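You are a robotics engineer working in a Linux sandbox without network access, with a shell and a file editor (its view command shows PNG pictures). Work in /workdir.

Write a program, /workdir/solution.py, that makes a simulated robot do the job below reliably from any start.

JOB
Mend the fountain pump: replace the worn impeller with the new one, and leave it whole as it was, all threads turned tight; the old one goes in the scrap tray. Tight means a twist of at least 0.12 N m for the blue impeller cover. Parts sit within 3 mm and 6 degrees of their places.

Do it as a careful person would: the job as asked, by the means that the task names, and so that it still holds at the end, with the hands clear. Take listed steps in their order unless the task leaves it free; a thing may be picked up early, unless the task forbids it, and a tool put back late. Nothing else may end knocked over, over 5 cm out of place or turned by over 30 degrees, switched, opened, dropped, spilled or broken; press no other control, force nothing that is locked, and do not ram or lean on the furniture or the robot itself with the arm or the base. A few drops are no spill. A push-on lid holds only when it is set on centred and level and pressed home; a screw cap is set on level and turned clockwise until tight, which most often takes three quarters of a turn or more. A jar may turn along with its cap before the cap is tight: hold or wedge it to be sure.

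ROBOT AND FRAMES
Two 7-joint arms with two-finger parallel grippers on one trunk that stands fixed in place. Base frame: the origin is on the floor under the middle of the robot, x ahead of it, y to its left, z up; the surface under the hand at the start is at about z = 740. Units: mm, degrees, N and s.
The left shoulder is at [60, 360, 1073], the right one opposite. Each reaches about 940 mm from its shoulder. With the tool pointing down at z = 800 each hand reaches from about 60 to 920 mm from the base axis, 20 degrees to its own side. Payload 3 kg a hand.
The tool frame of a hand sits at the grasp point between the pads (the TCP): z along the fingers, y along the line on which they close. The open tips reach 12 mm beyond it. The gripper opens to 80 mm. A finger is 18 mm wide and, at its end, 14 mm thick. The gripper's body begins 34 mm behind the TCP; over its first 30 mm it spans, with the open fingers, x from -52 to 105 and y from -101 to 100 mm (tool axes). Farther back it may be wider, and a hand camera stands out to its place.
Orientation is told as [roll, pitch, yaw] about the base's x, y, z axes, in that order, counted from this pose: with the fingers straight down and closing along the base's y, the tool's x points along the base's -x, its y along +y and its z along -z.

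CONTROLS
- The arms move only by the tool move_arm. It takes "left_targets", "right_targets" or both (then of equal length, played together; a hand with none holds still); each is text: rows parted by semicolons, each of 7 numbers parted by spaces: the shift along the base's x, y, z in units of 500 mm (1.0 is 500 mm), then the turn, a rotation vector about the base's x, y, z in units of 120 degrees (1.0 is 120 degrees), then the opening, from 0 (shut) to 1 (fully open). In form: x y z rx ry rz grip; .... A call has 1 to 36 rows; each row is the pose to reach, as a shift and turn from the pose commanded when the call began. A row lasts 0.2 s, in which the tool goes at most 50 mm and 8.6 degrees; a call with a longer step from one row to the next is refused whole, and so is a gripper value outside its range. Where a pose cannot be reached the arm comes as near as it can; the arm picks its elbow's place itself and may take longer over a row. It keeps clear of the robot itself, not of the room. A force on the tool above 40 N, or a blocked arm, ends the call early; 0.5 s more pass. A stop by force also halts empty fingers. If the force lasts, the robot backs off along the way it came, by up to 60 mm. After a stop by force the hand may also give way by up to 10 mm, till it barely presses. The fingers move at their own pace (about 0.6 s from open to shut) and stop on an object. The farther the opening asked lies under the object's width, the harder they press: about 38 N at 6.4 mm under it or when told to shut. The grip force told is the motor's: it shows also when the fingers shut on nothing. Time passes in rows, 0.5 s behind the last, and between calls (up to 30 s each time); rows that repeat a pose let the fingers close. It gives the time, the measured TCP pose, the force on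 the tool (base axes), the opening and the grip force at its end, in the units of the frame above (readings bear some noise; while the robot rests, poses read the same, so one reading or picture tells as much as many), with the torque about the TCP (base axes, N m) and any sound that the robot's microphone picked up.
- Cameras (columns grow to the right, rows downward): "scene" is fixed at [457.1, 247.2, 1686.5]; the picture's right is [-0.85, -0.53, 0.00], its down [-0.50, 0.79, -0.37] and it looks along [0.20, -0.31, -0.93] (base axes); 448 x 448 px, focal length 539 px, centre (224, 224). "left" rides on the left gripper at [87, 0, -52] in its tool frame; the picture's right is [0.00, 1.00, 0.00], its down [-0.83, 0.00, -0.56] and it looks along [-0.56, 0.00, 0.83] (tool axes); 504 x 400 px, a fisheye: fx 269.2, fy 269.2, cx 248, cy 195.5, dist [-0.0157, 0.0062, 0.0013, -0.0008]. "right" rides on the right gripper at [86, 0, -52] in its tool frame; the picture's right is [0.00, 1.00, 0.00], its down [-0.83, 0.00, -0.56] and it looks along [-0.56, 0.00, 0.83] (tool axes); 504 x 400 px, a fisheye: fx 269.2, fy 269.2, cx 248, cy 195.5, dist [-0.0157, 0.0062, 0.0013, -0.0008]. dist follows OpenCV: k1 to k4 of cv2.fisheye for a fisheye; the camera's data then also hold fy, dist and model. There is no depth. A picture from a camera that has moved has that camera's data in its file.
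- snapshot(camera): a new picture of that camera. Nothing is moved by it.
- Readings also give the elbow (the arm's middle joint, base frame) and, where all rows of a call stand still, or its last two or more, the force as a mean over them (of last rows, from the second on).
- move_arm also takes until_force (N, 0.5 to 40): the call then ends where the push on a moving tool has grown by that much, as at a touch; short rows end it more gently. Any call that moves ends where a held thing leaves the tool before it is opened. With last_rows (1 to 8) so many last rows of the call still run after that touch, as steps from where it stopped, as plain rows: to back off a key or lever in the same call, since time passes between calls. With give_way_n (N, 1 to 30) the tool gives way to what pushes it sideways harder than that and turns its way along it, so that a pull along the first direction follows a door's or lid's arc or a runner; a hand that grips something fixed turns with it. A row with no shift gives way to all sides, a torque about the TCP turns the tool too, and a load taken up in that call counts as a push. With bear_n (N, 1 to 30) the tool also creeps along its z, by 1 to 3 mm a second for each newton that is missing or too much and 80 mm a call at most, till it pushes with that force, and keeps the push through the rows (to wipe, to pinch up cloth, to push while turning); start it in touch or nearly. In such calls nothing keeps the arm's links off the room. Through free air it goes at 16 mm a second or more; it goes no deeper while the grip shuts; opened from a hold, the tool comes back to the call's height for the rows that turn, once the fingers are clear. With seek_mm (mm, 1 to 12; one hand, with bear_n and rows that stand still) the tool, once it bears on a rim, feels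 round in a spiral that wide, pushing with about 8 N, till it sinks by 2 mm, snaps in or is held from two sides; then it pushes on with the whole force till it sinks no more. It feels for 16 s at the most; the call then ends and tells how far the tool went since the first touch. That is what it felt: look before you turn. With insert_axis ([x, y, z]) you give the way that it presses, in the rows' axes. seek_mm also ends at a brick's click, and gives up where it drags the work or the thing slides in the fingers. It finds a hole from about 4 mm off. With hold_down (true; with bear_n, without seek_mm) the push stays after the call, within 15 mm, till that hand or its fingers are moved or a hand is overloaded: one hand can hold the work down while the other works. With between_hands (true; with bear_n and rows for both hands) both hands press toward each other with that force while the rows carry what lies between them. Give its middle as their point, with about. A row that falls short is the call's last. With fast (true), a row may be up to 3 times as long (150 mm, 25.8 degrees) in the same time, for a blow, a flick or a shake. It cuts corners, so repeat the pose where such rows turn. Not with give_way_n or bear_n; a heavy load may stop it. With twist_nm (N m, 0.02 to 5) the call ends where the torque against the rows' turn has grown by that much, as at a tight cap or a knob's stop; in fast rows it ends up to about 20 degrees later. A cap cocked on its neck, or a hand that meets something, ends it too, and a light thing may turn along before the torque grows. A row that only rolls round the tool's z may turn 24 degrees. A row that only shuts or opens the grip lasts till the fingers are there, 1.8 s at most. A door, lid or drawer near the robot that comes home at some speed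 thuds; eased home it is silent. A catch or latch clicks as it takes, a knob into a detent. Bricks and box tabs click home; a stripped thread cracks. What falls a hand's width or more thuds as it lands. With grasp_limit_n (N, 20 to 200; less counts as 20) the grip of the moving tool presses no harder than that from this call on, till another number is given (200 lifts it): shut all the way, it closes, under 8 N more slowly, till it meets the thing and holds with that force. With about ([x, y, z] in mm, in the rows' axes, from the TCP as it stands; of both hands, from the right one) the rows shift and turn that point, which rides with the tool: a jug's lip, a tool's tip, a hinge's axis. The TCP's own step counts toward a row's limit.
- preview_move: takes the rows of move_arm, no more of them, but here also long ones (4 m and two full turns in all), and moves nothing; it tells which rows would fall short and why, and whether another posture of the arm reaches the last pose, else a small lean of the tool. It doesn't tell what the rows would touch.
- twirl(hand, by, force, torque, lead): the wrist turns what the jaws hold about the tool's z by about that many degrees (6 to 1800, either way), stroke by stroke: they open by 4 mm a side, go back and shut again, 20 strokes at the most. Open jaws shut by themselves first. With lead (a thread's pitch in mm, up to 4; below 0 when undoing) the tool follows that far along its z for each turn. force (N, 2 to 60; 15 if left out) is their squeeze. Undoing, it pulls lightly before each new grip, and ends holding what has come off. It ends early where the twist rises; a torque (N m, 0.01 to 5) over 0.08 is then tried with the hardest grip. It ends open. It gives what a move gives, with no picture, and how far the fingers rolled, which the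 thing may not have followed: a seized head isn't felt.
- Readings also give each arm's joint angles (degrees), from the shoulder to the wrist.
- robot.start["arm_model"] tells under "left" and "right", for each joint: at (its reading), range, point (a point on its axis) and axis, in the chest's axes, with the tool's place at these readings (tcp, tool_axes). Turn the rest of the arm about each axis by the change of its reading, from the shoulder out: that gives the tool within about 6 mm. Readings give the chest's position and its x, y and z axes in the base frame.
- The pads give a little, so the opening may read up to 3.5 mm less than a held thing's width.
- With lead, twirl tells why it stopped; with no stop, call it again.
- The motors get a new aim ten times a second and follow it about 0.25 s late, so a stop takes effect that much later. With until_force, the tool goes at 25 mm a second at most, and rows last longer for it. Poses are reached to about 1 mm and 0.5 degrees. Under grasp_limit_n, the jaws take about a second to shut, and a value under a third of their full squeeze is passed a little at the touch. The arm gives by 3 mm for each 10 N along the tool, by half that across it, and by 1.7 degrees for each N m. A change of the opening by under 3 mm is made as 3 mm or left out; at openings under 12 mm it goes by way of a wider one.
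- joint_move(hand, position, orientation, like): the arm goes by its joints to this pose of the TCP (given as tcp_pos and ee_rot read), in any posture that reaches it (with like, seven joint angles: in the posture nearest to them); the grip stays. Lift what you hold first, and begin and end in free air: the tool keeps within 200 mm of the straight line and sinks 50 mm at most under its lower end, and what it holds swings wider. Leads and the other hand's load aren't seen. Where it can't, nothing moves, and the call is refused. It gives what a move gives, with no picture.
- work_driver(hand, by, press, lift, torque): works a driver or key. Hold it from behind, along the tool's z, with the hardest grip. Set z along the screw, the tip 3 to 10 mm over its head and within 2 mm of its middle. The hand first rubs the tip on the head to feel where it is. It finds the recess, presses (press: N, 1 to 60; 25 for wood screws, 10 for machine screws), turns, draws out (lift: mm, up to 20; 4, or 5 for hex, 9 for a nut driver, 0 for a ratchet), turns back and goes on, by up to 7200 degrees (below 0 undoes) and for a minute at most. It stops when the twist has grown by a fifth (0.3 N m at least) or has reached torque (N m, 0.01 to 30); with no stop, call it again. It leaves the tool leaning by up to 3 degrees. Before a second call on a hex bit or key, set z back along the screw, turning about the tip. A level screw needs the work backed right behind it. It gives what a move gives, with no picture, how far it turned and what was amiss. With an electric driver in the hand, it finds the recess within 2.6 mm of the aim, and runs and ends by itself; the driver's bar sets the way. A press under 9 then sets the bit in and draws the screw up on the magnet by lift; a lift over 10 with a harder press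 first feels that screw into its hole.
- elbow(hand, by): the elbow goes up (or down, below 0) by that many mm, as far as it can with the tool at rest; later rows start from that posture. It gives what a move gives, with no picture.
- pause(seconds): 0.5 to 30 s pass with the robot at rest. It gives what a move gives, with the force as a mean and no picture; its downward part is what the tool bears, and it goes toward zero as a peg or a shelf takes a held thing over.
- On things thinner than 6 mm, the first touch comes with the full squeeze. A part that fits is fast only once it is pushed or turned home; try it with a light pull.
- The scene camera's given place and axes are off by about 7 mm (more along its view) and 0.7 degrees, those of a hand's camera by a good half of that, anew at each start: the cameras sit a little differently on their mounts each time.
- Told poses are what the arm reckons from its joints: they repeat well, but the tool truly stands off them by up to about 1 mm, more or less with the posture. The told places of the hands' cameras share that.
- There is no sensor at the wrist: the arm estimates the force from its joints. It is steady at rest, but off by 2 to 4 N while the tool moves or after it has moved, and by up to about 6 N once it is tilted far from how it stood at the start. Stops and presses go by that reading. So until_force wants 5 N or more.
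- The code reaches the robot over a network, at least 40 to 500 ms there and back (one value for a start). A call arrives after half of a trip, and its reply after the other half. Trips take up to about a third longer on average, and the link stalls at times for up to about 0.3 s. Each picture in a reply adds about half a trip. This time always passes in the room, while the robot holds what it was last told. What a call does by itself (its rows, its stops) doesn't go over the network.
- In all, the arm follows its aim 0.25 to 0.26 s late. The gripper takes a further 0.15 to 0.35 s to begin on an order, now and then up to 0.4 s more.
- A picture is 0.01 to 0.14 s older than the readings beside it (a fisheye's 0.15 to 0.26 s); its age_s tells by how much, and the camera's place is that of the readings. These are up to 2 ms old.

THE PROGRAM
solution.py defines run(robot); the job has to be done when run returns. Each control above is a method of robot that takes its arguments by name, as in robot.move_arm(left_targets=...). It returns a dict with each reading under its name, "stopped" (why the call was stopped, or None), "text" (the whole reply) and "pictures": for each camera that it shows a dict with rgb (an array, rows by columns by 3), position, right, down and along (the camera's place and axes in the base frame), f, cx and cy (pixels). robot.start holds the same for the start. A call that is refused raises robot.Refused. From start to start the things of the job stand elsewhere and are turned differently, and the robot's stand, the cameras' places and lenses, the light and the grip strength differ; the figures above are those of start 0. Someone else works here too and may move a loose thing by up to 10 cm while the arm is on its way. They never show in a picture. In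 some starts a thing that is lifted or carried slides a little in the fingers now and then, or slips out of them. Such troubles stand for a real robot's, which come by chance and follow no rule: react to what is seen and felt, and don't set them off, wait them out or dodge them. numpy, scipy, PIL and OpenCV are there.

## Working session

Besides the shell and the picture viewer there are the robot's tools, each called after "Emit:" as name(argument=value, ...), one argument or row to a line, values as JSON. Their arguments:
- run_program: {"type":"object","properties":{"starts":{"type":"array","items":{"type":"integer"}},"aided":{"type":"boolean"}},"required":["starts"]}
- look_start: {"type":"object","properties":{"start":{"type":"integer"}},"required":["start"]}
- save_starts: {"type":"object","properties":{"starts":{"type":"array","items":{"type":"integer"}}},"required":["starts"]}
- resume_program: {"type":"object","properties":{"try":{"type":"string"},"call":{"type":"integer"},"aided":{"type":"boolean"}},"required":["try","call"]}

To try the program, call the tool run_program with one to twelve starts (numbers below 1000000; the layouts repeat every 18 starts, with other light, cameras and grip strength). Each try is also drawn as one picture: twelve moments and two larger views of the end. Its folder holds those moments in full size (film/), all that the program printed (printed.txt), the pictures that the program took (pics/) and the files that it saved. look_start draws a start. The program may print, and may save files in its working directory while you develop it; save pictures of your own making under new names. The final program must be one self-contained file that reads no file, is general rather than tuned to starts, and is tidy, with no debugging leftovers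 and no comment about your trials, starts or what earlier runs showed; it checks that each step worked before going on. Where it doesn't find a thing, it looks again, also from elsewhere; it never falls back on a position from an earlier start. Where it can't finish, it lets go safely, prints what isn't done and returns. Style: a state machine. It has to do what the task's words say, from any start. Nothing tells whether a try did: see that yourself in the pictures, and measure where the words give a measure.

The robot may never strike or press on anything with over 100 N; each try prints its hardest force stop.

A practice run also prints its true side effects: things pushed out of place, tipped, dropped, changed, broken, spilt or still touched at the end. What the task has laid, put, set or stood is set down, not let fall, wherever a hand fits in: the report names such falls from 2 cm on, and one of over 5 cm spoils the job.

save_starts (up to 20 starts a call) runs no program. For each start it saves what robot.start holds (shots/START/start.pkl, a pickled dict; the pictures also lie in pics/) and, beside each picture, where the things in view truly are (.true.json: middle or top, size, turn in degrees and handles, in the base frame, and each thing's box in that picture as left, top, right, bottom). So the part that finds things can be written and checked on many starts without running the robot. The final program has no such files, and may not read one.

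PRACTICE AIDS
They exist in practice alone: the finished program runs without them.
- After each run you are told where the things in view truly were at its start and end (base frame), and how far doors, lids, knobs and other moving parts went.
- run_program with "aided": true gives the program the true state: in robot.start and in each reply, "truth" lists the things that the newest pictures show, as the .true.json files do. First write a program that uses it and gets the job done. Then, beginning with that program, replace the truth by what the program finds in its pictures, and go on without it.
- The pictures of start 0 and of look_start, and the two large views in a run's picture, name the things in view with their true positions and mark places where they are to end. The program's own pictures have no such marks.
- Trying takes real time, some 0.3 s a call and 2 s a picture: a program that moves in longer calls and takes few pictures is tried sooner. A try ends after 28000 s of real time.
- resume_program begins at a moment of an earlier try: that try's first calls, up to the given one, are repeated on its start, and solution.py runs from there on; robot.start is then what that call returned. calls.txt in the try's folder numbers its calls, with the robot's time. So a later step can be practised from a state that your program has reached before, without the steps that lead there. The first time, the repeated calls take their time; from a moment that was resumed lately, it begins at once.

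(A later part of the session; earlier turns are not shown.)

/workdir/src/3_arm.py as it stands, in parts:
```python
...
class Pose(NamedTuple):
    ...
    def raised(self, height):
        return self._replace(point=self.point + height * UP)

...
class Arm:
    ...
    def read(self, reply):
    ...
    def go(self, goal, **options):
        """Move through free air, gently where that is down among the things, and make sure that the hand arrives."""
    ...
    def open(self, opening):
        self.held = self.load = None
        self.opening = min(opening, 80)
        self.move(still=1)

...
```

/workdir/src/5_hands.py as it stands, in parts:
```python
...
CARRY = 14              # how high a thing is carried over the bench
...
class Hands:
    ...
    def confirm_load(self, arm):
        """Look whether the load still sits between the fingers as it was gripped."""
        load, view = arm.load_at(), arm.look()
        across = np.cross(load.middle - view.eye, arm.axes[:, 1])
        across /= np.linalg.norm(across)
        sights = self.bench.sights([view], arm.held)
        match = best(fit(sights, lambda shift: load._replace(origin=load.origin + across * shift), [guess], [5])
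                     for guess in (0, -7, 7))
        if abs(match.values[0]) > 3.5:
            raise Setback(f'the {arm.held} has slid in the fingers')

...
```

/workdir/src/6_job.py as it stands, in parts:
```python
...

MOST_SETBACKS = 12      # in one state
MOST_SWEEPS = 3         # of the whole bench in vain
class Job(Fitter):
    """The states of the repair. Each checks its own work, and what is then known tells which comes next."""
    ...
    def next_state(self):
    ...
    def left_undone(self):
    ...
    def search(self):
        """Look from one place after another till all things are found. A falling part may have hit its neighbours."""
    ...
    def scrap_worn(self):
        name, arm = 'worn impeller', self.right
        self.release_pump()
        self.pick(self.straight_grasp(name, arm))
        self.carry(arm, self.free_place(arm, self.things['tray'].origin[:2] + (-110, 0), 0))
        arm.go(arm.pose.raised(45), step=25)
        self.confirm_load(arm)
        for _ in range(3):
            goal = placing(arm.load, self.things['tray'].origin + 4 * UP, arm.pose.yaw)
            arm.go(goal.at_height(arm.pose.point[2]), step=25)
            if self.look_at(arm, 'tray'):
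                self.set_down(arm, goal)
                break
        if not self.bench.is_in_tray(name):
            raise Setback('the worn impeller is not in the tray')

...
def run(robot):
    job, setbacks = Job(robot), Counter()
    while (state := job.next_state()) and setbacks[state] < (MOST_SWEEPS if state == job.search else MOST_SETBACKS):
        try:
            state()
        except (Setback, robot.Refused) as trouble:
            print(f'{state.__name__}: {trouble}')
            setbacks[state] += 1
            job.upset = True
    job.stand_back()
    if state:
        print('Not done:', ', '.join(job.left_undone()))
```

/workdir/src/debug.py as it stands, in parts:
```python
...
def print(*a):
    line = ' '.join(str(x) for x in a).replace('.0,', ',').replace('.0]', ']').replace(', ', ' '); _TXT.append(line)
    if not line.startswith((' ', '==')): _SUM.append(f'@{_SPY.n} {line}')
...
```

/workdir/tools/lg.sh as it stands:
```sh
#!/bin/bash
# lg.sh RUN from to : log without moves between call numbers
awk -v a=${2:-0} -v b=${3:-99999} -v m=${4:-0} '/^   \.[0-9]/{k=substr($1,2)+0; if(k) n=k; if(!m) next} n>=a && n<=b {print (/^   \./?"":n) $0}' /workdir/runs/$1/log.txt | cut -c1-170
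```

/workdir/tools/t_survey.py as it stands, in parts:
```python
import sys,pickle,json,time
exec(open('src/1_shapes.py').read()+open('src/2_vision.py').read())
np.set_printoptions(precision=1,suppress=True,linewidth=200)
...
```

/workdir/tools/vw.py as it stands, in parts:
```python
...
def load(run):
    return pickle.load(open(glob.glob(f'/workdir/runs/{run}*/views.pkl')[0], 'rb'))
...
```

View /workdir/view/v.png

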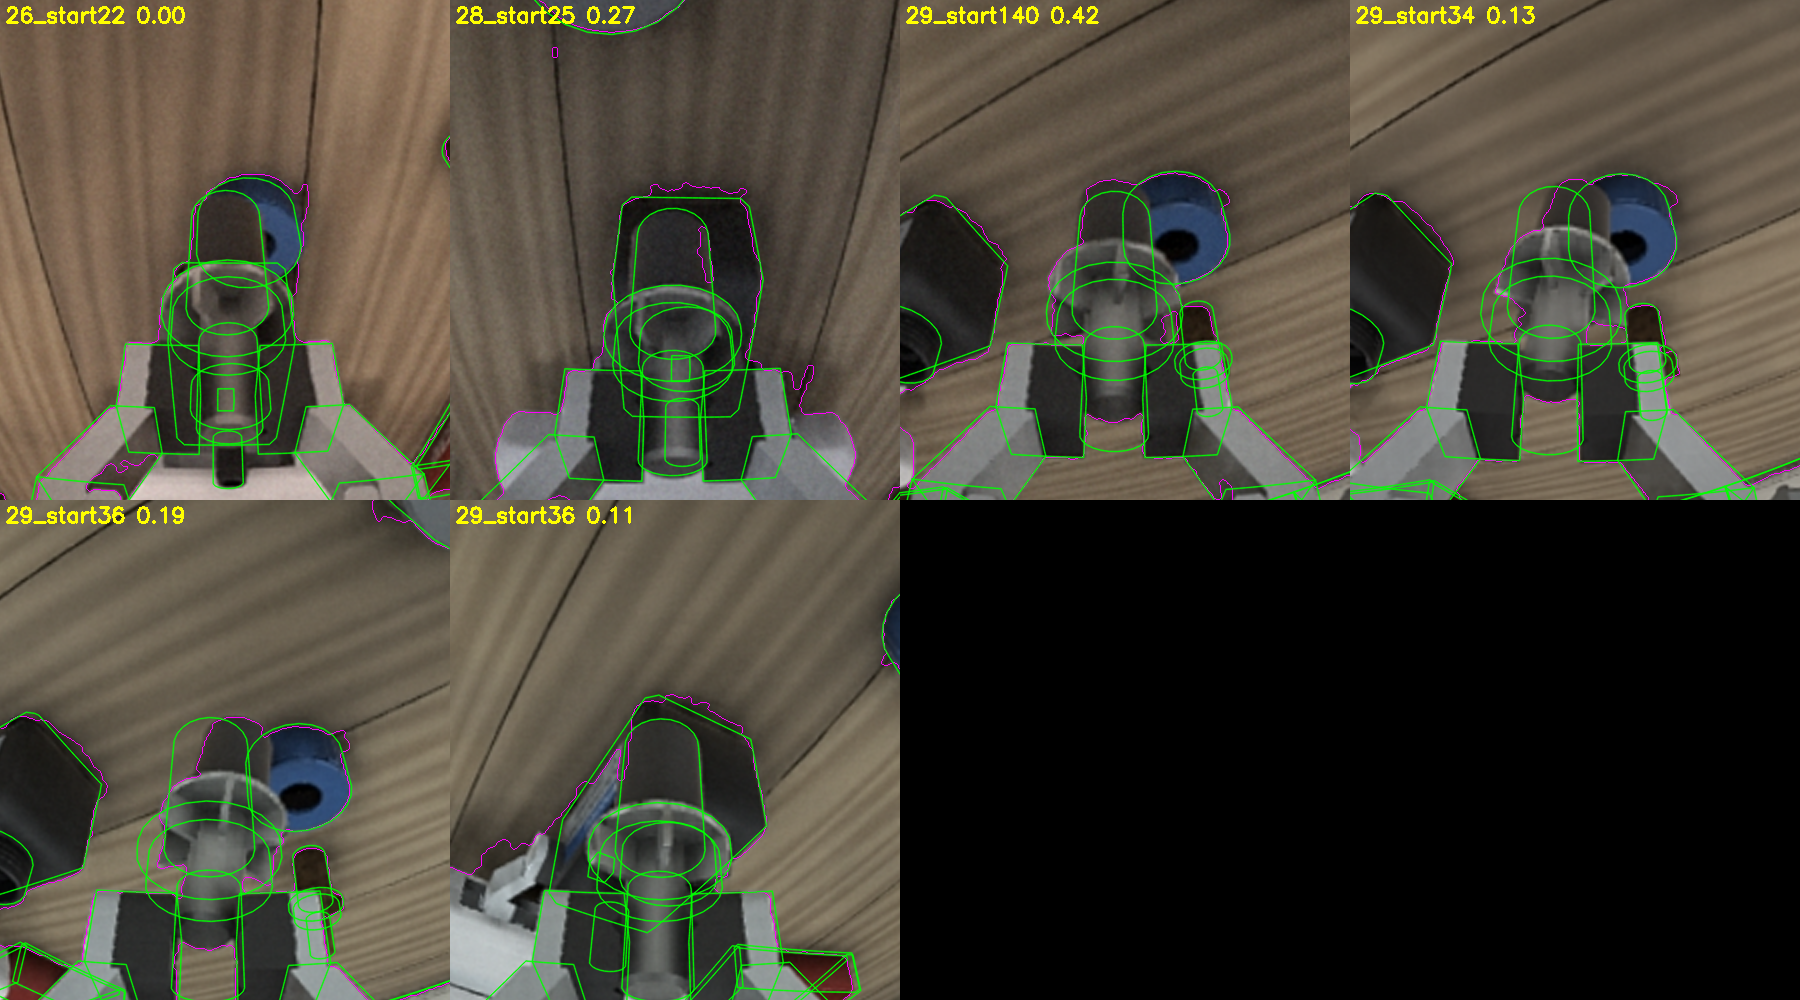

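```bash
cd /workdir && grep -h '  load [wc]' runs/02[5-9]_*/log.txt | grep -o ' s0\.[0-9]*\| s1\.[0-9]*' | sort | sed -n '1,4p' | tr '\n' ' '; grep -h 'load worn' runs/029_start35/log.txt; python3 - <<'EOF'
def sub(path, old, new):
    s = open(path).read(); assert s.count(old) == 1, (path, old, s.count(old)); open(path, 'w').write(s.replace(old, new))
S, V, A, B, H, J = ['src/' + n for n in ('1_shapes.py', '2_vision.py', '3_arm.py', '4_bench.py', '5_hands.py', '6_job.py')]
sub(H, "        if abs(match.values[0]) > 3.5:\n", "        if match.in_view > 0.2 and (abs(match.values[0]) > 3.5 or match.agreement < 0.33):\n")
sub(J, "        arm.go(arm.pose.raised(45), step=25)\n", "        arm.go(arm.pose.raised(OVER_RIM - CARRY), step=25)\n")
sub(J, "MOST_SETBACKS = 12 ", "OVER_RIM = 52           # how high the worn impeller is carried into the tray\nMOST_SETBACKS = 12 ")
EOF
tools/lg.sh 029_start32 322 345 1 | cut -c1-110 | grep -v 'see\|rest'; grep -n '' runs/029_start32/calls.txt | sed -n '335,350p' | tr '\n' ';'
```

```text
 s0.21  s0.21  s0.23  s0.23   load worn impeller v42 a0.15 s0.61 d[-1.1] model err [13.7 -8.4 13.2] tilt 0/21 true [639 -232 818]
   .322 t620 r 3r [587.3 138.7 800.2] [0.2 0.1 0] w11.5 F[0.57 -0.91 1.44] T-0.06   
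   .323 t622 r 2r [587.6 138.8 813.7] [0.2 0.1 0] w11.5 F[-0.2 -2.3 -0.7] T-0.14   
   .324 t623 r 3r [629.9 95.3 813.7] [0.2 0.2 0] w11.5 F[0.3 -1.1 -0.2] T-0.02   
   .325 t627 r 14r [651.3 -238.6 814.6] [0.1 0.2 0] w11.5 F[-0.3 -0.8 -0.4] T-0.14   
   .326 t628 r 2r [651.6 -238.7 859.1] [-0.1 0.3 0] w11.5 F[1 -0.5 -1.7] T-0.07   
326  load worn impeller v45 a0.49 s0.59 d[1.] model err [ 0.2 -0.8 -0.1] tilt 0/0 true [652 -238 832]
   .329 t632 r 5r [761.7 -238.5 859.3] [-0.1 0.3 0] w11.5 F[-1.8 -1.5 0.8] T0.01   
329  put worn impeller [ 761.8 -238.5  804.2] yaw 0 tilt 0
   .332 t636 r 4r [761.8 -238.3 828.5] [-0.1 0.2 0] w11.5 F[0.3 -1 1.1] T0.07 until_force=12  
   .333 t640 r 16r [762.5 -237.8 804.2] [-0.1 0.2 0] w11.5 F[-0.3 -1.4 1.6] T0.09 until_force=6 the force on t
   .334 t641 r 3r [761.4 -238.4 804.3] [-0.2 0.3 0] w11.5 F[-0.3 -1.5 1.4] T0.03 until_force=6 the force on th
   .335 t643 r 3r [762.1 -238.2 804.4] [0.3 0.2 0] w11.5 F[-0.1 -1.3 1.5] T0.0 until_force=6 the force on the 
   .336 t644 r 2r [762 -239.1 804.3] [0.3 0.2 0] w34.5 F[-0.4 -0.9 1.2] T-0.02   
   .337 t646 r 4r [761.8 -238.4 868.5] [0.1 0 0] w34.5 F[-0.3 -0.5 -0.4] T-0.17   
337== return_pump
   .340 t649 r 1r [761.6 -238.7 899.2] [0.1 0 0] w34.5 F[0.7 -0.7 -0.2] T-0.07   
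   .341 t652 r 9r [419.5 -380.6 999.6] [0.2 -0.2 0] w34.5 F[0.8 -1 0.1] T-0.01   
341  pick pump left [481.4  35.7 826. ] yaw -30 tilt 0 body yaw -90 tilt 0
   .342 t655 l 9r [480.2 34.9 899] [0 0 -29.9] w79.6 F[-1.3 1 2.7] T0.12   
   .343 t656 l 1r [480.8 36 890.4] [0 -0.1 -29.8] w79.6 F[-1.3 2.5 3.6] T0.08 until_force=12  
335:335 621.6 s move_arm;336:336 621.9 s preview_move;337:337 623.4 s move_arm;338:338 627.0 s move_arm;339:339 628.2 s move_arm;340:340 629.4 s pause;341:341 629.7 s snapshot;342:342 631.8 s move_arm;343:343 633.0 s pause;344:344 633.3 s snapshot;345:345 635.5 s move_arm;346:346 639.6 s move_arm;347:347 641.1 s move_arm;348:348 642.6 s move_arm;349:349 644.4 s move_arm;350:350 645.9 s move_arm;
```

```bash
cd /workdir && cat > solution.py <<'EOF'
def run(robot):
    print(robot.start['right_tcp_pos'])
    robot.move_arm(right_targets='0 0 -0.014 0 0 0 0; 0 0 -0.014 0 0 0 0')
    r = robot.move_arm(right_targets='0 0 0 0 0 0 0.5; 0 0 0 0 0 0 0.5')
    print([l for l in r['text'].splitlines() if 'heard' in l])
    robot.move_arm(right_targets='0 0 0.08 0 0 0 0.5; 0 0 0.16 0 0 0 0.5')
    robot.pause(seconds=2)
EOF
```

```text
(no output)
```

Emit:
resume_program(
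  try="029_start32",
  call=344,
)

```text
start 32: the program ran to its end; ended at 640 s after 4 calls; force stops 0; side effects: none; picture: runs/030_start32/film.png
truly, at the start (base frame, mm): fountain pump middle [738.0, -28.0, 784.0], turned -137.0 degrees; new impeller middle [815.0, 110.0, 773.0], turned 79.0 degrees; blue impeller cover middle [754.0, -13.0, 810.0], turned -137.0 degrees; grey strainer cage middle [754.0, -13.0, 819.0], turned -137.0 degrees; scrap tray top [760.0, -235.0, 744.0], turned -90.0 degrees; scrap tray middle [760.0, -235.0, 757.0], turned -90.0 degrees
truly, at the end (base frame, mm): fountain pump middle [480.0, 13.0, 784.0], turned -92.0 degrees; new impeller middle [481.0, 35.0, 799.0], turned 17.0 degrees; grey strainer cage middle [481.0, 36.0, 819.0], turned -90.0 degrees; worn impeller middle [762.0, -238.0, 777.0], turned 180.0 degrees; scrap tray top [760.0, -235.0, 744.0], turned -90.0 degrees; scrap tray middle [760.0, -235.0, 757.0], turned -90.0 degrees; leaflet middle [985.0, 54.0, 873.0], turned -87.0 degrees
[761.4, -238.2, 859.4]
[]
```

```bash
cd /workdir && python3 - <<'EOF'
def sub(path, old, new):
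    s = open(path).read(); assert s.count(old) == 1, (path, old, s.count(old)); open(path, 'w').write(s.replace(old, new))
S, V, A, B, H, J = ['src/' + n for n in ('1_shapes.py', '2_vision.py', '3_arm.py', '4_bench.py', '5_hands.py', '6_job.py')]
sub(J, '''def run(robot):
    job, setbacks = Job(robot), Counter()
    while (state := job.next_state()) and setbacks[state] < (MOST_SWEEPS if state == job.search else MOST_SETBACKS):
        try:
''', '''def run(robot):
    """Go from state to state till the job is done, or one state has failed too often."""
    job, setbacks = Job(robot), Counter()
    while state := job.next_state():
        if setbacks[state] == (MOST_SWEEPS if state == job.search else MOST_SETBACKS):
            break
        try:
''')
sub(J, '''    if state:
        print('Not done:', ', '.join(job.left_undone()))
''', '''    print('Not done: ' + ', '.join(job.left_undone()) if state else 'The pump is mended.')
''')
EOF
tools/build.sh final; python3 - <<'EOF'
import ast, re
src = open('/workdir/solution.py').read(); t = ast.parse(src)
names = set()
for n in ast.walk(t):
    if isinstance(n, (ast.FunctionDef, ast.ClassDef)): names.add(n.name)
    if isinstance(n, ast.Name) and isinstance(n.ctx, ast.Store): names.add(n.id)
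    if isinstance(n, ast.Attribute) and isinstance(n.ctx, ast.Store): names.add(n.attr)
    if isinstance(n, ast.alias): names.add(n.asname or n.name)
print('used once:', [x for x in names if len(re.findall(r'\b' + re.escape(x) + r'\b', src)) < 2])
print('long:', [i + 1 for i, l in enumerate(src.splitlines()) if len(l) > 120])
print([l.strip() for l in src.splitlines() if re.search(r'truth|debug|trial(?!\))|\bopen\(.*[\'"]|pickle|print\(', l)])
EOF
grep -n '#' solution.py | grep -v '# ----' | sed -E 's/^([0-9]+):.*# /\1 /' | cut -c1-100 | tr '\n' '|'
```

```text
1625 solution.py
used once: ['run']
long: []
["print(f'{state.__name__}: {trouble}')", "print('Not done: ' + ', '.join(job.left_undone()) if state else 'The pump is mended.')"]
170 between the fingers|171 height of the grasp point over its foot|172 height of its foot over the bench when it is home in the pump|173 the tilts at which it can rest on the bench|406 the share of its outline in view that lies on an edge in the pictures|407 the share of its outline that is in view|453 height at which an empty hand clears all but the leaflet|454 the joints of an arm at its rest, elbow up|496 the name of what the hand carries|497 its body, in the tool frame|639 least quality of a match that is believed|640 the open end of cage or cover is darker inside than this share of its rim|644 what shows of each part when it is outermost on the pump; None is the empty well|651 what shows of each part when it lies on the pump or leans on something|668 the bodies that stand or lie about, by name|669 the parts on the pump, innermost first|670 those that are turned tight or snapped on|671 where something last went astray|704 Finding things|722 in deep shade blue looks grey|723 then its outline tells no turn|739 that it lies on its side|823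 Room to move|857 how far over a grasp the hand stops to look|858 how high a thing is carried over the bench|859 and over the pump|860 x, y, yaw and tilt of the left hand|917 Moving empty hands|952 Looking|992 Picking up|1085 Carrying and setting down|1161 where both hands get at the pump best|1162 there the nozzle points at the right hand|1164 how far to either side the left wrist may roll beside the right hand|1165 how far the cover's thread runs|1167 the 0.12 N m asked for, and room for the noise of the arm's torque reading|1180 where the pump stood|1181 where it is worked on|1183 Placing the pump|1244 Placing the parts|1288 Taking off and putting on|1372 how high the worn impeller is carried into the tray|1373 in one state|1374 of the whole bench in vain|1430 Getting ready|1462 Taking the pump apart|1478 pulling the cage off has tipped the pump a little: let it settle on its feet|1497 Putting it together|1546 Clearing up|1575 After a setback|
```

```bash
cd /workdir && cp solution.py bak/final_031.py && cp -r src bak/src_031
```

```text
(no output)
```

Emit:
run_program(
  starts=[1000,1001,1002,1003,1004,1005,1006,1007,1008,1009,1010,1011],
)

```text
start 1000: the program ran to its end; ended at 714 s after 359 calls; force stops 0; side effects: none; picture: runs/031_start1000/film.png
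truly, at the start (base frame, mm): fountain pump middle [584.0, 68.0, 784.0], turned -120.0 degrees; new impeller middle [699.0, 59.0, 773.0], turned 147.0 degrees; blue impeller cover middle [595.0, 87.0, 810.0], turned -120.0 degrees; grey strainer cage middle [595.0, 87.0, 819.0], turned -120.0 degrees; scrap tray top [710.0, -235.0, 744.0], turned -90.0 degrees; leaflet middle [876.0, 130.0, 873.0], turned -93.0 degrees; scrap tray middle [710.0, -235.0, 757.0], turned -90.0 degrees
truly, at the end (base frame, mm): fountain pump middle [583.0, 69.0, 784.0], turned -123.0 degrees; blue impeller cover middle [595.0, 88.0, 810.0], turned 178.0 degrees; grey strainer cage middle [595.0, 88.0, 819.0], turned -122.0 degrees; worn impeller middle [712.0, -238.0, 777.0], turned -180.0 degrees; scrap tray top [710.0, -235.0, 744.0], turned -90.0 degrees; scrap tray middle [710.0, -235.0, 757.0], turned -90.0 degrees
The pump is mended.

start 1001: the program ran to its end; ended at 737 s after 366 calls; force stops 0; side effects: none; picture: runs/031_start1001/film.png
truly, at the start (base frame, mm): fountain pump middle [754.0, 200.0, 784.0], turned -38.0 degrees; new impeller middle [742.0, 87.0, 773.0], turned 19.0 degrees; blue impeller cover middle [736.0, 213.0, 810.0], turned -38.0 degrees; grey strainer cage middle [736.0, 213.0, 819.0], turned -38.0 degrees; scrap tray top [760.0, -185.0, 744.0], turned -90.0 degrees; scrap tray middle [760.0, -185.0, 757.0], turned -90.0 degrees
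truly, at the end (base frame, mm): fountain pump middle [754.0, 201.0, 784.0], turned -34.0 degrees; blue impeller cover middle [736.0, 214.0, 810.0], turned -97.0 degrees; grey strainer cage middle [736.0, 214.0, 819.0], turned -33.0 degrees; worn impeller middle [761.0, -186.0, 777.0], turned -174.0 degrees; scrap tray top [760.0, -185.0, 744.0], turned -90.0 degrees
The pump is mended.

start 1002: the program ran to its end; ended at 666 s after 388 calls; force stops 1, the hardest at 40 N; side effects: none; picture: runs/031_start1002/film.png
truly, at the start (base frame, mm): fountain pump middle [748.0, 36.0, 784.0], turned -157.0 degrees; new impeller middle [850.0, -5.0, 773.0], turned -173.0 degrees; blue impeller cover middle [769.0, 44.0, 810.0], turned -157.0 degrees; grey strainer cage middle [769.0, 44.0, 819.0], turned -157.0 degrees; scrap tray top [810.0, -285.0, 744.0], turned -90.0 degrees; scrap tray middle [810.0, -285.0, 757.0], turned -90.0 degrees
truly, at the end (base frame, mm): fountain pump middle [748.0, 35.0, 784.0], turned -158.0 degrees; blue impeller cover middle [769.0, 43.0, 810.0], turned 140.0 degrees; grey strainer cage middle [769.0, 43.0, 819.0], turned -156.0 degrees; worn impeller middle [813.0, -289.0, 777.0], turned 179.0 degrees; scrap tray top [810.0, -285.0, 744.0], turned -90.0 degrees
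The pump is mended.

start 1003: the program ran to its end; ended at 653 s after 368 calls; force stops 0; side effects: none; picture: runs/031_start1003/film.png
truly, at the start (base frame, mm): fountain pump middle [664.0, -14.0, 784.0], turned -89.0 degrees; new impeller middle [651.0, 80.0, 773.0], turned -51.0 degrees; blue impeller cover middle [663.0, 8.0, 810.0], turned -89.0 degrees; grey strainer cage middle [663.0, 8.0, 819.0], turned -89.0 degrees; scrap tray top [710.0, -235.0, 744.0], turned -90.0 degrees; scrap tray middle [710.0, -235.0, 757.0], turned -90.0 degrees
truly, at the end (base frame, mm): fountain pump middle [664.0, -11.0, 784.0], turned -90.0 degrees; blue impeller cover middle [664.0, 11.0, 810.0], turned 120.0 degrees; grey strainer cage middle [664.0, 11.0, 819.0], turned -87.0 degrees; worn impeller middle [712.0, -237.0, 777.0], turned -179.0 degrees; scrap tray top [710.0, -235.0, 744.0], turned -90.0 degrees; scrap tray middle [710.0, -235.0, 757.0], turned -90.0 degrees
The pump is mended.

start 1004: the program ran to its end; ended at 600 s after 368 calls; force stops 0; side effects: none; picture: runs/031_start1004/film.png
truly, at the start (base frame, mm): fountain pump middle [738.0, -29.0, 784.0], turned -137.0 degrees; new impeller middle [815.0, 109.0, 773.0], turned 79.0 degrees; blue impeller cover middle [754.0, -13.0, 810.0], turned -137.0 degrees; grey strainer cage middle [754.0, -13.0, 819.0], turned -137.0 degrees; scrap tray top [760.0, -235.0, 744.0], turned -90.0 degrees; scrap tray middle [760.0, -235.0, 757.0], turned -90.0 degrees
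truly, at the end (base frame, mm): fountain pump middle [737.0, -29.0, 784.0], turned -139.0 degrees; blue impeller cover middle [754.0, -14.0, 810.0], turned 161.0 degrees; grey strainer cage middle [754.0, -14.0, 819.0], turned -138.0 degrees; worn impeller middle [762.0, -235.0, 777.0], turned 180.0 degrees; scrap tray top [760.0, -235.0, 744.0], turned -90.0 degrees; scrap tray middle [760.0, -235.0, 757.0], turned -90.0 degrees
The pump is mended.

start 1005: the program ran to its end; ended at 646 s after 385 calls; force stops 0; side effects: none; picture: runs/031_start1005/film.png
truly, at the start (base frame, mm): fountain pump middle [773.0, -59.0, 784.0], turned -109.0 degrees; new impeller middle [803.0, 51.0, 773.0], turned -12.0 degrees; blue impeller cover middle [780.0, -38.0, 810.0], turned -109.0 degrees; grey strainer cage middle [780.0, -38.0, 819.0], turned -109.0 degrees; scrap tray top [760.0, -285.0, 744.0], turned -90.0 degrees; scrap tray middle [760.0, -285.0, 757.0], turned -90.0 degrees
truly, at the end (base frame, mm): fountain pump middle [773.0, -58.0, 784.0], turned -109.0 degrees; blue impeller cover middle [781.0, -37.0, 810.0], turned 99.0 degrees; grey strainer cage middle [781.0, -37.0, 819.0], turned -107.0 degrees; worn impeller middle [762.0, -289.0, 777.0], turned 177.0 degrees; scrap tray top [760.0, -285.0, 744.0], turned -90.0 degrees; scrap tray middle [760.0, -285.0, 757.0], turned -90.0 degrees
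The pump is mended.

start 1006: the program ran to its end; ended at 731 s after 369 calls; force stops 0; side effects: none; picture: runs/031_start1006/film.png
truly, at the start (base frame, mm): fountain pump middle [701.0, 92.0, 784.0], turned -64.0 degrees; new impeller middle [734.0, 215.0, 773.0], turned -167.0 degrees; blue impeller cover middle [691.0, 112.0, 810.0], turned -64.0 degrees; grey strainer cage middle [691.0, 112.0, 819.0], turned -64.0 degrees; scrap tray top [760.0, -185.0, 744.0], turned -90.0 degrees; scrap tray middle [760.0, -185.0, 757.0], turned -90.0 degrees; leaflet middle [960.0, 43.0, 873.0], turned -86.0 degrees
truly, at the end (base frame, mm): fountain pump middle [700.0, 93.0, 784.0], turned -64.0 degrees; blue impeller cover middle [690.0, 114.0, 810.0], turned -125.0 degrees; grey strainer cage middle [690.0, 114.0, 819.0], turned -61.0 degrees; worn impeller middle [761.0, -183.0, 777.0], turned 180.0 degrees; scrap tray top [760.0, -185.0, 744.0], turned -90.0 degrees
The pump is mended.

start 1007: the program ran to its end; ended at 690 s after 391 calls; force stops 0; side effects: none; picture: runs/031_start1007/film.png
truly, at the start (base frame, mm): fountain pump middle [769.0, -44.0, 784.0], turned -65.0 degrees; new impeller middle [710.0, 160.0, 773.0], turned 151.0 degrees; blue impeller cover middle [759.0, -24.0, 810.0], turned -65.0 degrees; grey strainer cage middle [759.0, -24.0, 819.0], turned -65.0 degrees; scrap tray top [760.0, -235.0, 744.0], turned -90.0 degrees; scrap tray middle [760.0, -235.0, 757.0], turned -90.0 degrees
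truly, at the end (base frame, mm): fountain pump middle [770.0, -43.0, 784.0], turned -65.0 degrees; blue impeller cover middle [760.0, -23.0, 810.0], turned -125.0 degrees; grey strainer cage middle [760.0, -23.0, 819.0], turned -64.0 degrees; worn impeller middle [761.0, -239.0, 777.0], turned 171.0 degrees; scrap tray top [760.0, -235.0, 744.0], turned -90.0 degrees; scrap tray middle [760.0, -235.0, 757.0], turned -90.0 degrees
scrap_worn: the worn impeller has slid in the fingers
The pump is mended.

start 1008: the program ran to its end; ended at 622 s after 369 calls; force stops 0; side effects: none; picture: runs/031_start1008/film.png
truly, at the start (base frame, mm): fountain pump middle [624.0, 86.0, 784.0], turned -93.0 degrees; new impeller middle [717.0, 59.0, 773.0], turned -88.0 degrees; blue impeller cover middle [625.0, 109.0, 810.0], turned -93.0 degrees; grey strainer cage middle [625.0, 109.0, 819.0], turned -93.0 degrees; scrap tray top [655.0, -156.0, 744.0], turned -77.0 degrees; scrap tray middle [655.0, -156.0, 757.0], turned -77.0 degrees
truly, at the end (base frame, mm): fountain pump middle [624.0, 87.0, 784.0], turned -93.0 degrees; blue impeller cover middle [625.0, 109.0, 810.0], turned -65.0 degrees; grey strainer cage middle [625.0, 109.0, 819.0], turned -91.0 degrees; worn impeller middle [658.0, -157.0, 777.0], turned -28.0 degrees; scrap tray top [655.0, -156.0, 744.0], turned -77.0 degrees; scrap tray middle [655.0, -156.0, 757.0], turned -77.0 degrees
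The pump is mended.

start 1009: the program ran to its end; ended at 752 s after 454 calls; force stops 0; side effects: none; picture: runs/031_start1009/film.png
truly, at the start (base frame, mm): fountain pump middle [689.0, 45.0, 784.0], turned -109.0 degrees; new impeller middle [799.0, 18.0, 773.0], turned 10.0 degrees; blue impeller cover middle [696.0, 66.0, 810.0], turned -109.0 degrees; grey strainer cage middle [696.0, 66.0, 819.0], turned -109.0 degrees; scrap tray top [760.0, -235.0, 744.0], turned -90.0 degrees; scrap tray middle [760.0, -235.0, 757.0], turned -90.0 degrees; leaflet middle [984.0, 64.0, 873.0], turned -91.0 degrees
truly, at the end (base frame, mm): fountain pump middle [690.0, 45.0, 784.0], turned -110.0 degrees; blue impeller cover middle [697.0, 66.0, 810.0], turned -174.0 degrees; grey strainer cage middle [697.0, 66.0, 819.0], turned -107.0 degrees; worn impeller middle [760.0, -236.0, 777.0], turned -124.0 degrees; scrap tray top [760.0, -235.0, 744.0], turned -90.0 degrees; scrap tray middle [760.0, -235.0, 757.0], turned -90.0 degrees
put_on_cover: the cover does not rest where or how it was believed to
scrap_worn: the worn impeller slipped out of the fingers
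The pump is mended.

start 1010: the program ran to its end; ended at 866 s after 544 calls; force stops 0; side effects: none; picture: runs/031_start1010/film.png
truly, at the start (base frame, mm): fountain pump middle [715.0, 73.0, 784.0], turned -55.0 degrees; new impeller middle [723.0, 339.0, 773.0], turned -6.0 degrees; blue impeller cover middle [702.0, 91.0, 810.0], turned -55.0 degrees; grey strainer cage middle [702.0, 91.0, 819.0], turned -55.0 degrees; scrap tray top [720.0, -93.0, 744.0], turned -175.0 degrees; scrap tray middle [720.0, -93.0, 757.0], turned -175.0 degrees
truly, at the end (base frame, mm): fountain pump middle [713.0, 73.0, 784.0], turned -58.0 degrees; blue impeller cover middle [701.0, 92.0, 810.0], turned -28.0 degrees; grey strainer cage middle [701.0, 92.0, 819.0], turned -124.0 degrees; worn impeller middle [722.0, -95.0, 777.0], turned -75.0 degrees; scrap tray top [720.0, -93.0, 744.0], turned -175.0 degrees
take_off_cover: the cover slipped out of the fingers
put_on_cage: the cage does not rest where or how it was believed to
put_on_cage: the cage slipped out of the fingers
scrap_worn: the worn impeller slipped out of the fingers
return_pump: the left hand did not get to its pose
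The pump is mended.

start 1011: the program ran to its end; ended at 635 s after 361 calls; force stops 0; side effects: none; picture: runs/031_start1011/film.png
truly, at the start (base frame, mm): fountain pump middle [686.0, -125.0, 784.0], turned -112.0 degrees; new impeller middle [724.0, 10.0, 773.0], turned -26.0 degrees; blue impeller cover middle [694.0, -104.0, 810.0], turned -112.0 degrees; grey strainer cage middle [694.0, -104.0, 819.0], turned -112.0 degrees; scrap tray top [710.0, -335.0, 744.0], turned -90.0 degrees; leaflet middle [887.0, 17.0, 873.0], turned -87.0 degrees; scrap tray middle [710.0, -335.0, 757.0], turned -90.0 degrees
truly, at the end (base frame, mm): fountain pump middle [686.0, -124.0, 784.0], turned -112.0 degrees; blue impeller cover middle [695.0, -103.0, 810.0], turned -84.0 degrees; grey strainer cage middle [695.0, -103.0, 819.0], turned -110.0 degrees; worn impeller middle [710.0, -339.0, 777.0], turned 179.0 degrees; scrap tray top [710.0, -335.0, 744.0], turned -90.0 degrees; scrap tray middle [710.0, -335.0, 757.0], turned -90.0 degrees
The pump is mended.
```

```bash
cd /workdir; cat > tools/ends.py <<'EOF'
"""for each run: the last hand picture before the cover goes on, and the end of the scene"""
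import sys, glob, os, cv2, numpy as np
runs = sorted(glob.glob(f'/workdir/runs/{sys.argv[1]}_*'))
tiles = []
for r in runs:
    im = cv2.imread(r + '/film.png')[600:1000, 120:520].copy()
    cv2.putText(im, r.split('_start')[1], (5, 390), 0, 0.8, (0, 255, 255), 2); tiles.append(im)
while len(tiles) % 4: tiles.append(np.zeros_like(tiles[0]))
cv2.imwrite('/workdir/view/v.png', np.vstack([np.hstack(tiles[i:i + 4]) for i in range(0, len(tiles), 4)]))
EOF
python3 tools/ends.py 031; ls runs/031_start1000/pics | grep png | tr '\n' ' '
```

```text
000_left.png 000_right.png 000_scene.png 003_left.png 007_right.png 012_left.png 019_right.png 027_left.png 032_left.png 046_left.png 054_right.png 062_left.png 066_left.png 092_left.png 099_left.png 103_left.png 148_left.png 153_left.png 156_left.png 174_left.png 180_left.png 183_left.png 187_left.png 192_left.png 202_left.png 215_left.png 219_left.png 223_left.png 226_left.png 231_left.png 234_left.png 240_left.png 252_left.png 256_left.png 299_left.png 302_left.png 306_left.png 309_left.png 313_left.png 317_left.png 325_left.png 338_left.png 341_left.png 351_right.png 355_right.png 364_right.png 367_right.png 375_right.png 382_left.png 385_left.png 396_left.png 403_right.png 405_right.png 
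```

View /workdir/view/v.png

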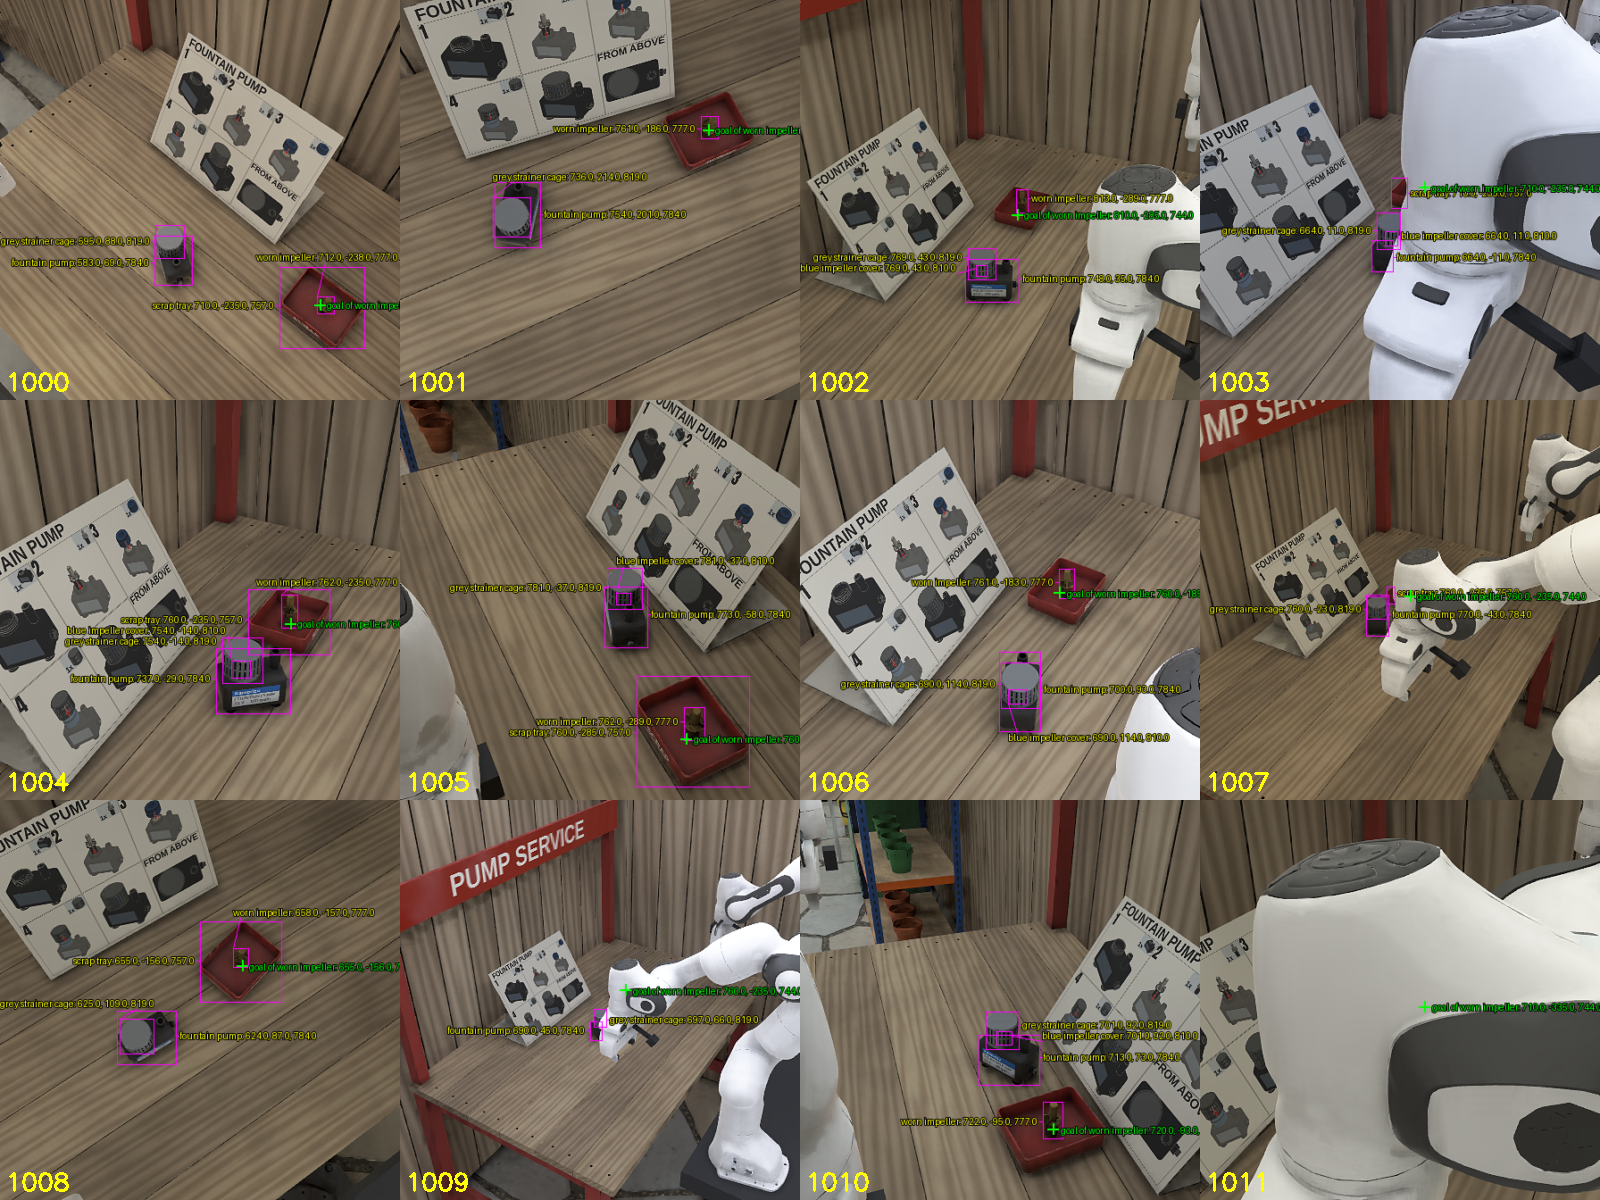

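```bash
cd /workdir && cat > tools/inside.py <<'EOF'
"""for each run: the last hand picture of the pump with the cover outermost"""
import sys, glob, json, cv2, numpy as np
tiles = []
for r in sorted(glob.glob(f'/workdir/runs/{sys.argv[1]}_*')):
    pick = None
    for p in sorted(glob.glob(r + '/pics/*_left.png')):
        c = json.load(open(p[:-4] + '.json')); im = cv2.imread(p)
        pos = np.array(c.get('position', c.get('pos')))
        if abs(pos[2] - 952) < 4 and np.hypot(pos[0] - 480, pos[1] - 40) < 170:
            t = im[130:290, 168:328]; f = t.astype(float)
            if ((f[..., 0] > 1.5 * f[..., 2]) & (f[..., 0] > 70)).sum() > 1500: pick = t
    t = cv2.resize(pick if pick is not None else np.zeros((9, 9, 3), np.uint8), (240, 240), interpolation=cv2.INTER_CUBIC)
    cv2.putText(t, r.split('_start')[1], (5, 20), 0, 0.6, (0, 255, 255), 2); tiles.append(t)
while len(tiles) % 6: tiles.append(np.zeros_like(tiles[0]))
cv2.imwrite('/workdir/view/v.png', np.vstack([np.hstack(tiles[i:i + 6]) for i in range(0, len(tiles), 6)]))
EOF
python3 tools/inside.py 031
```

```text
(no output)
```

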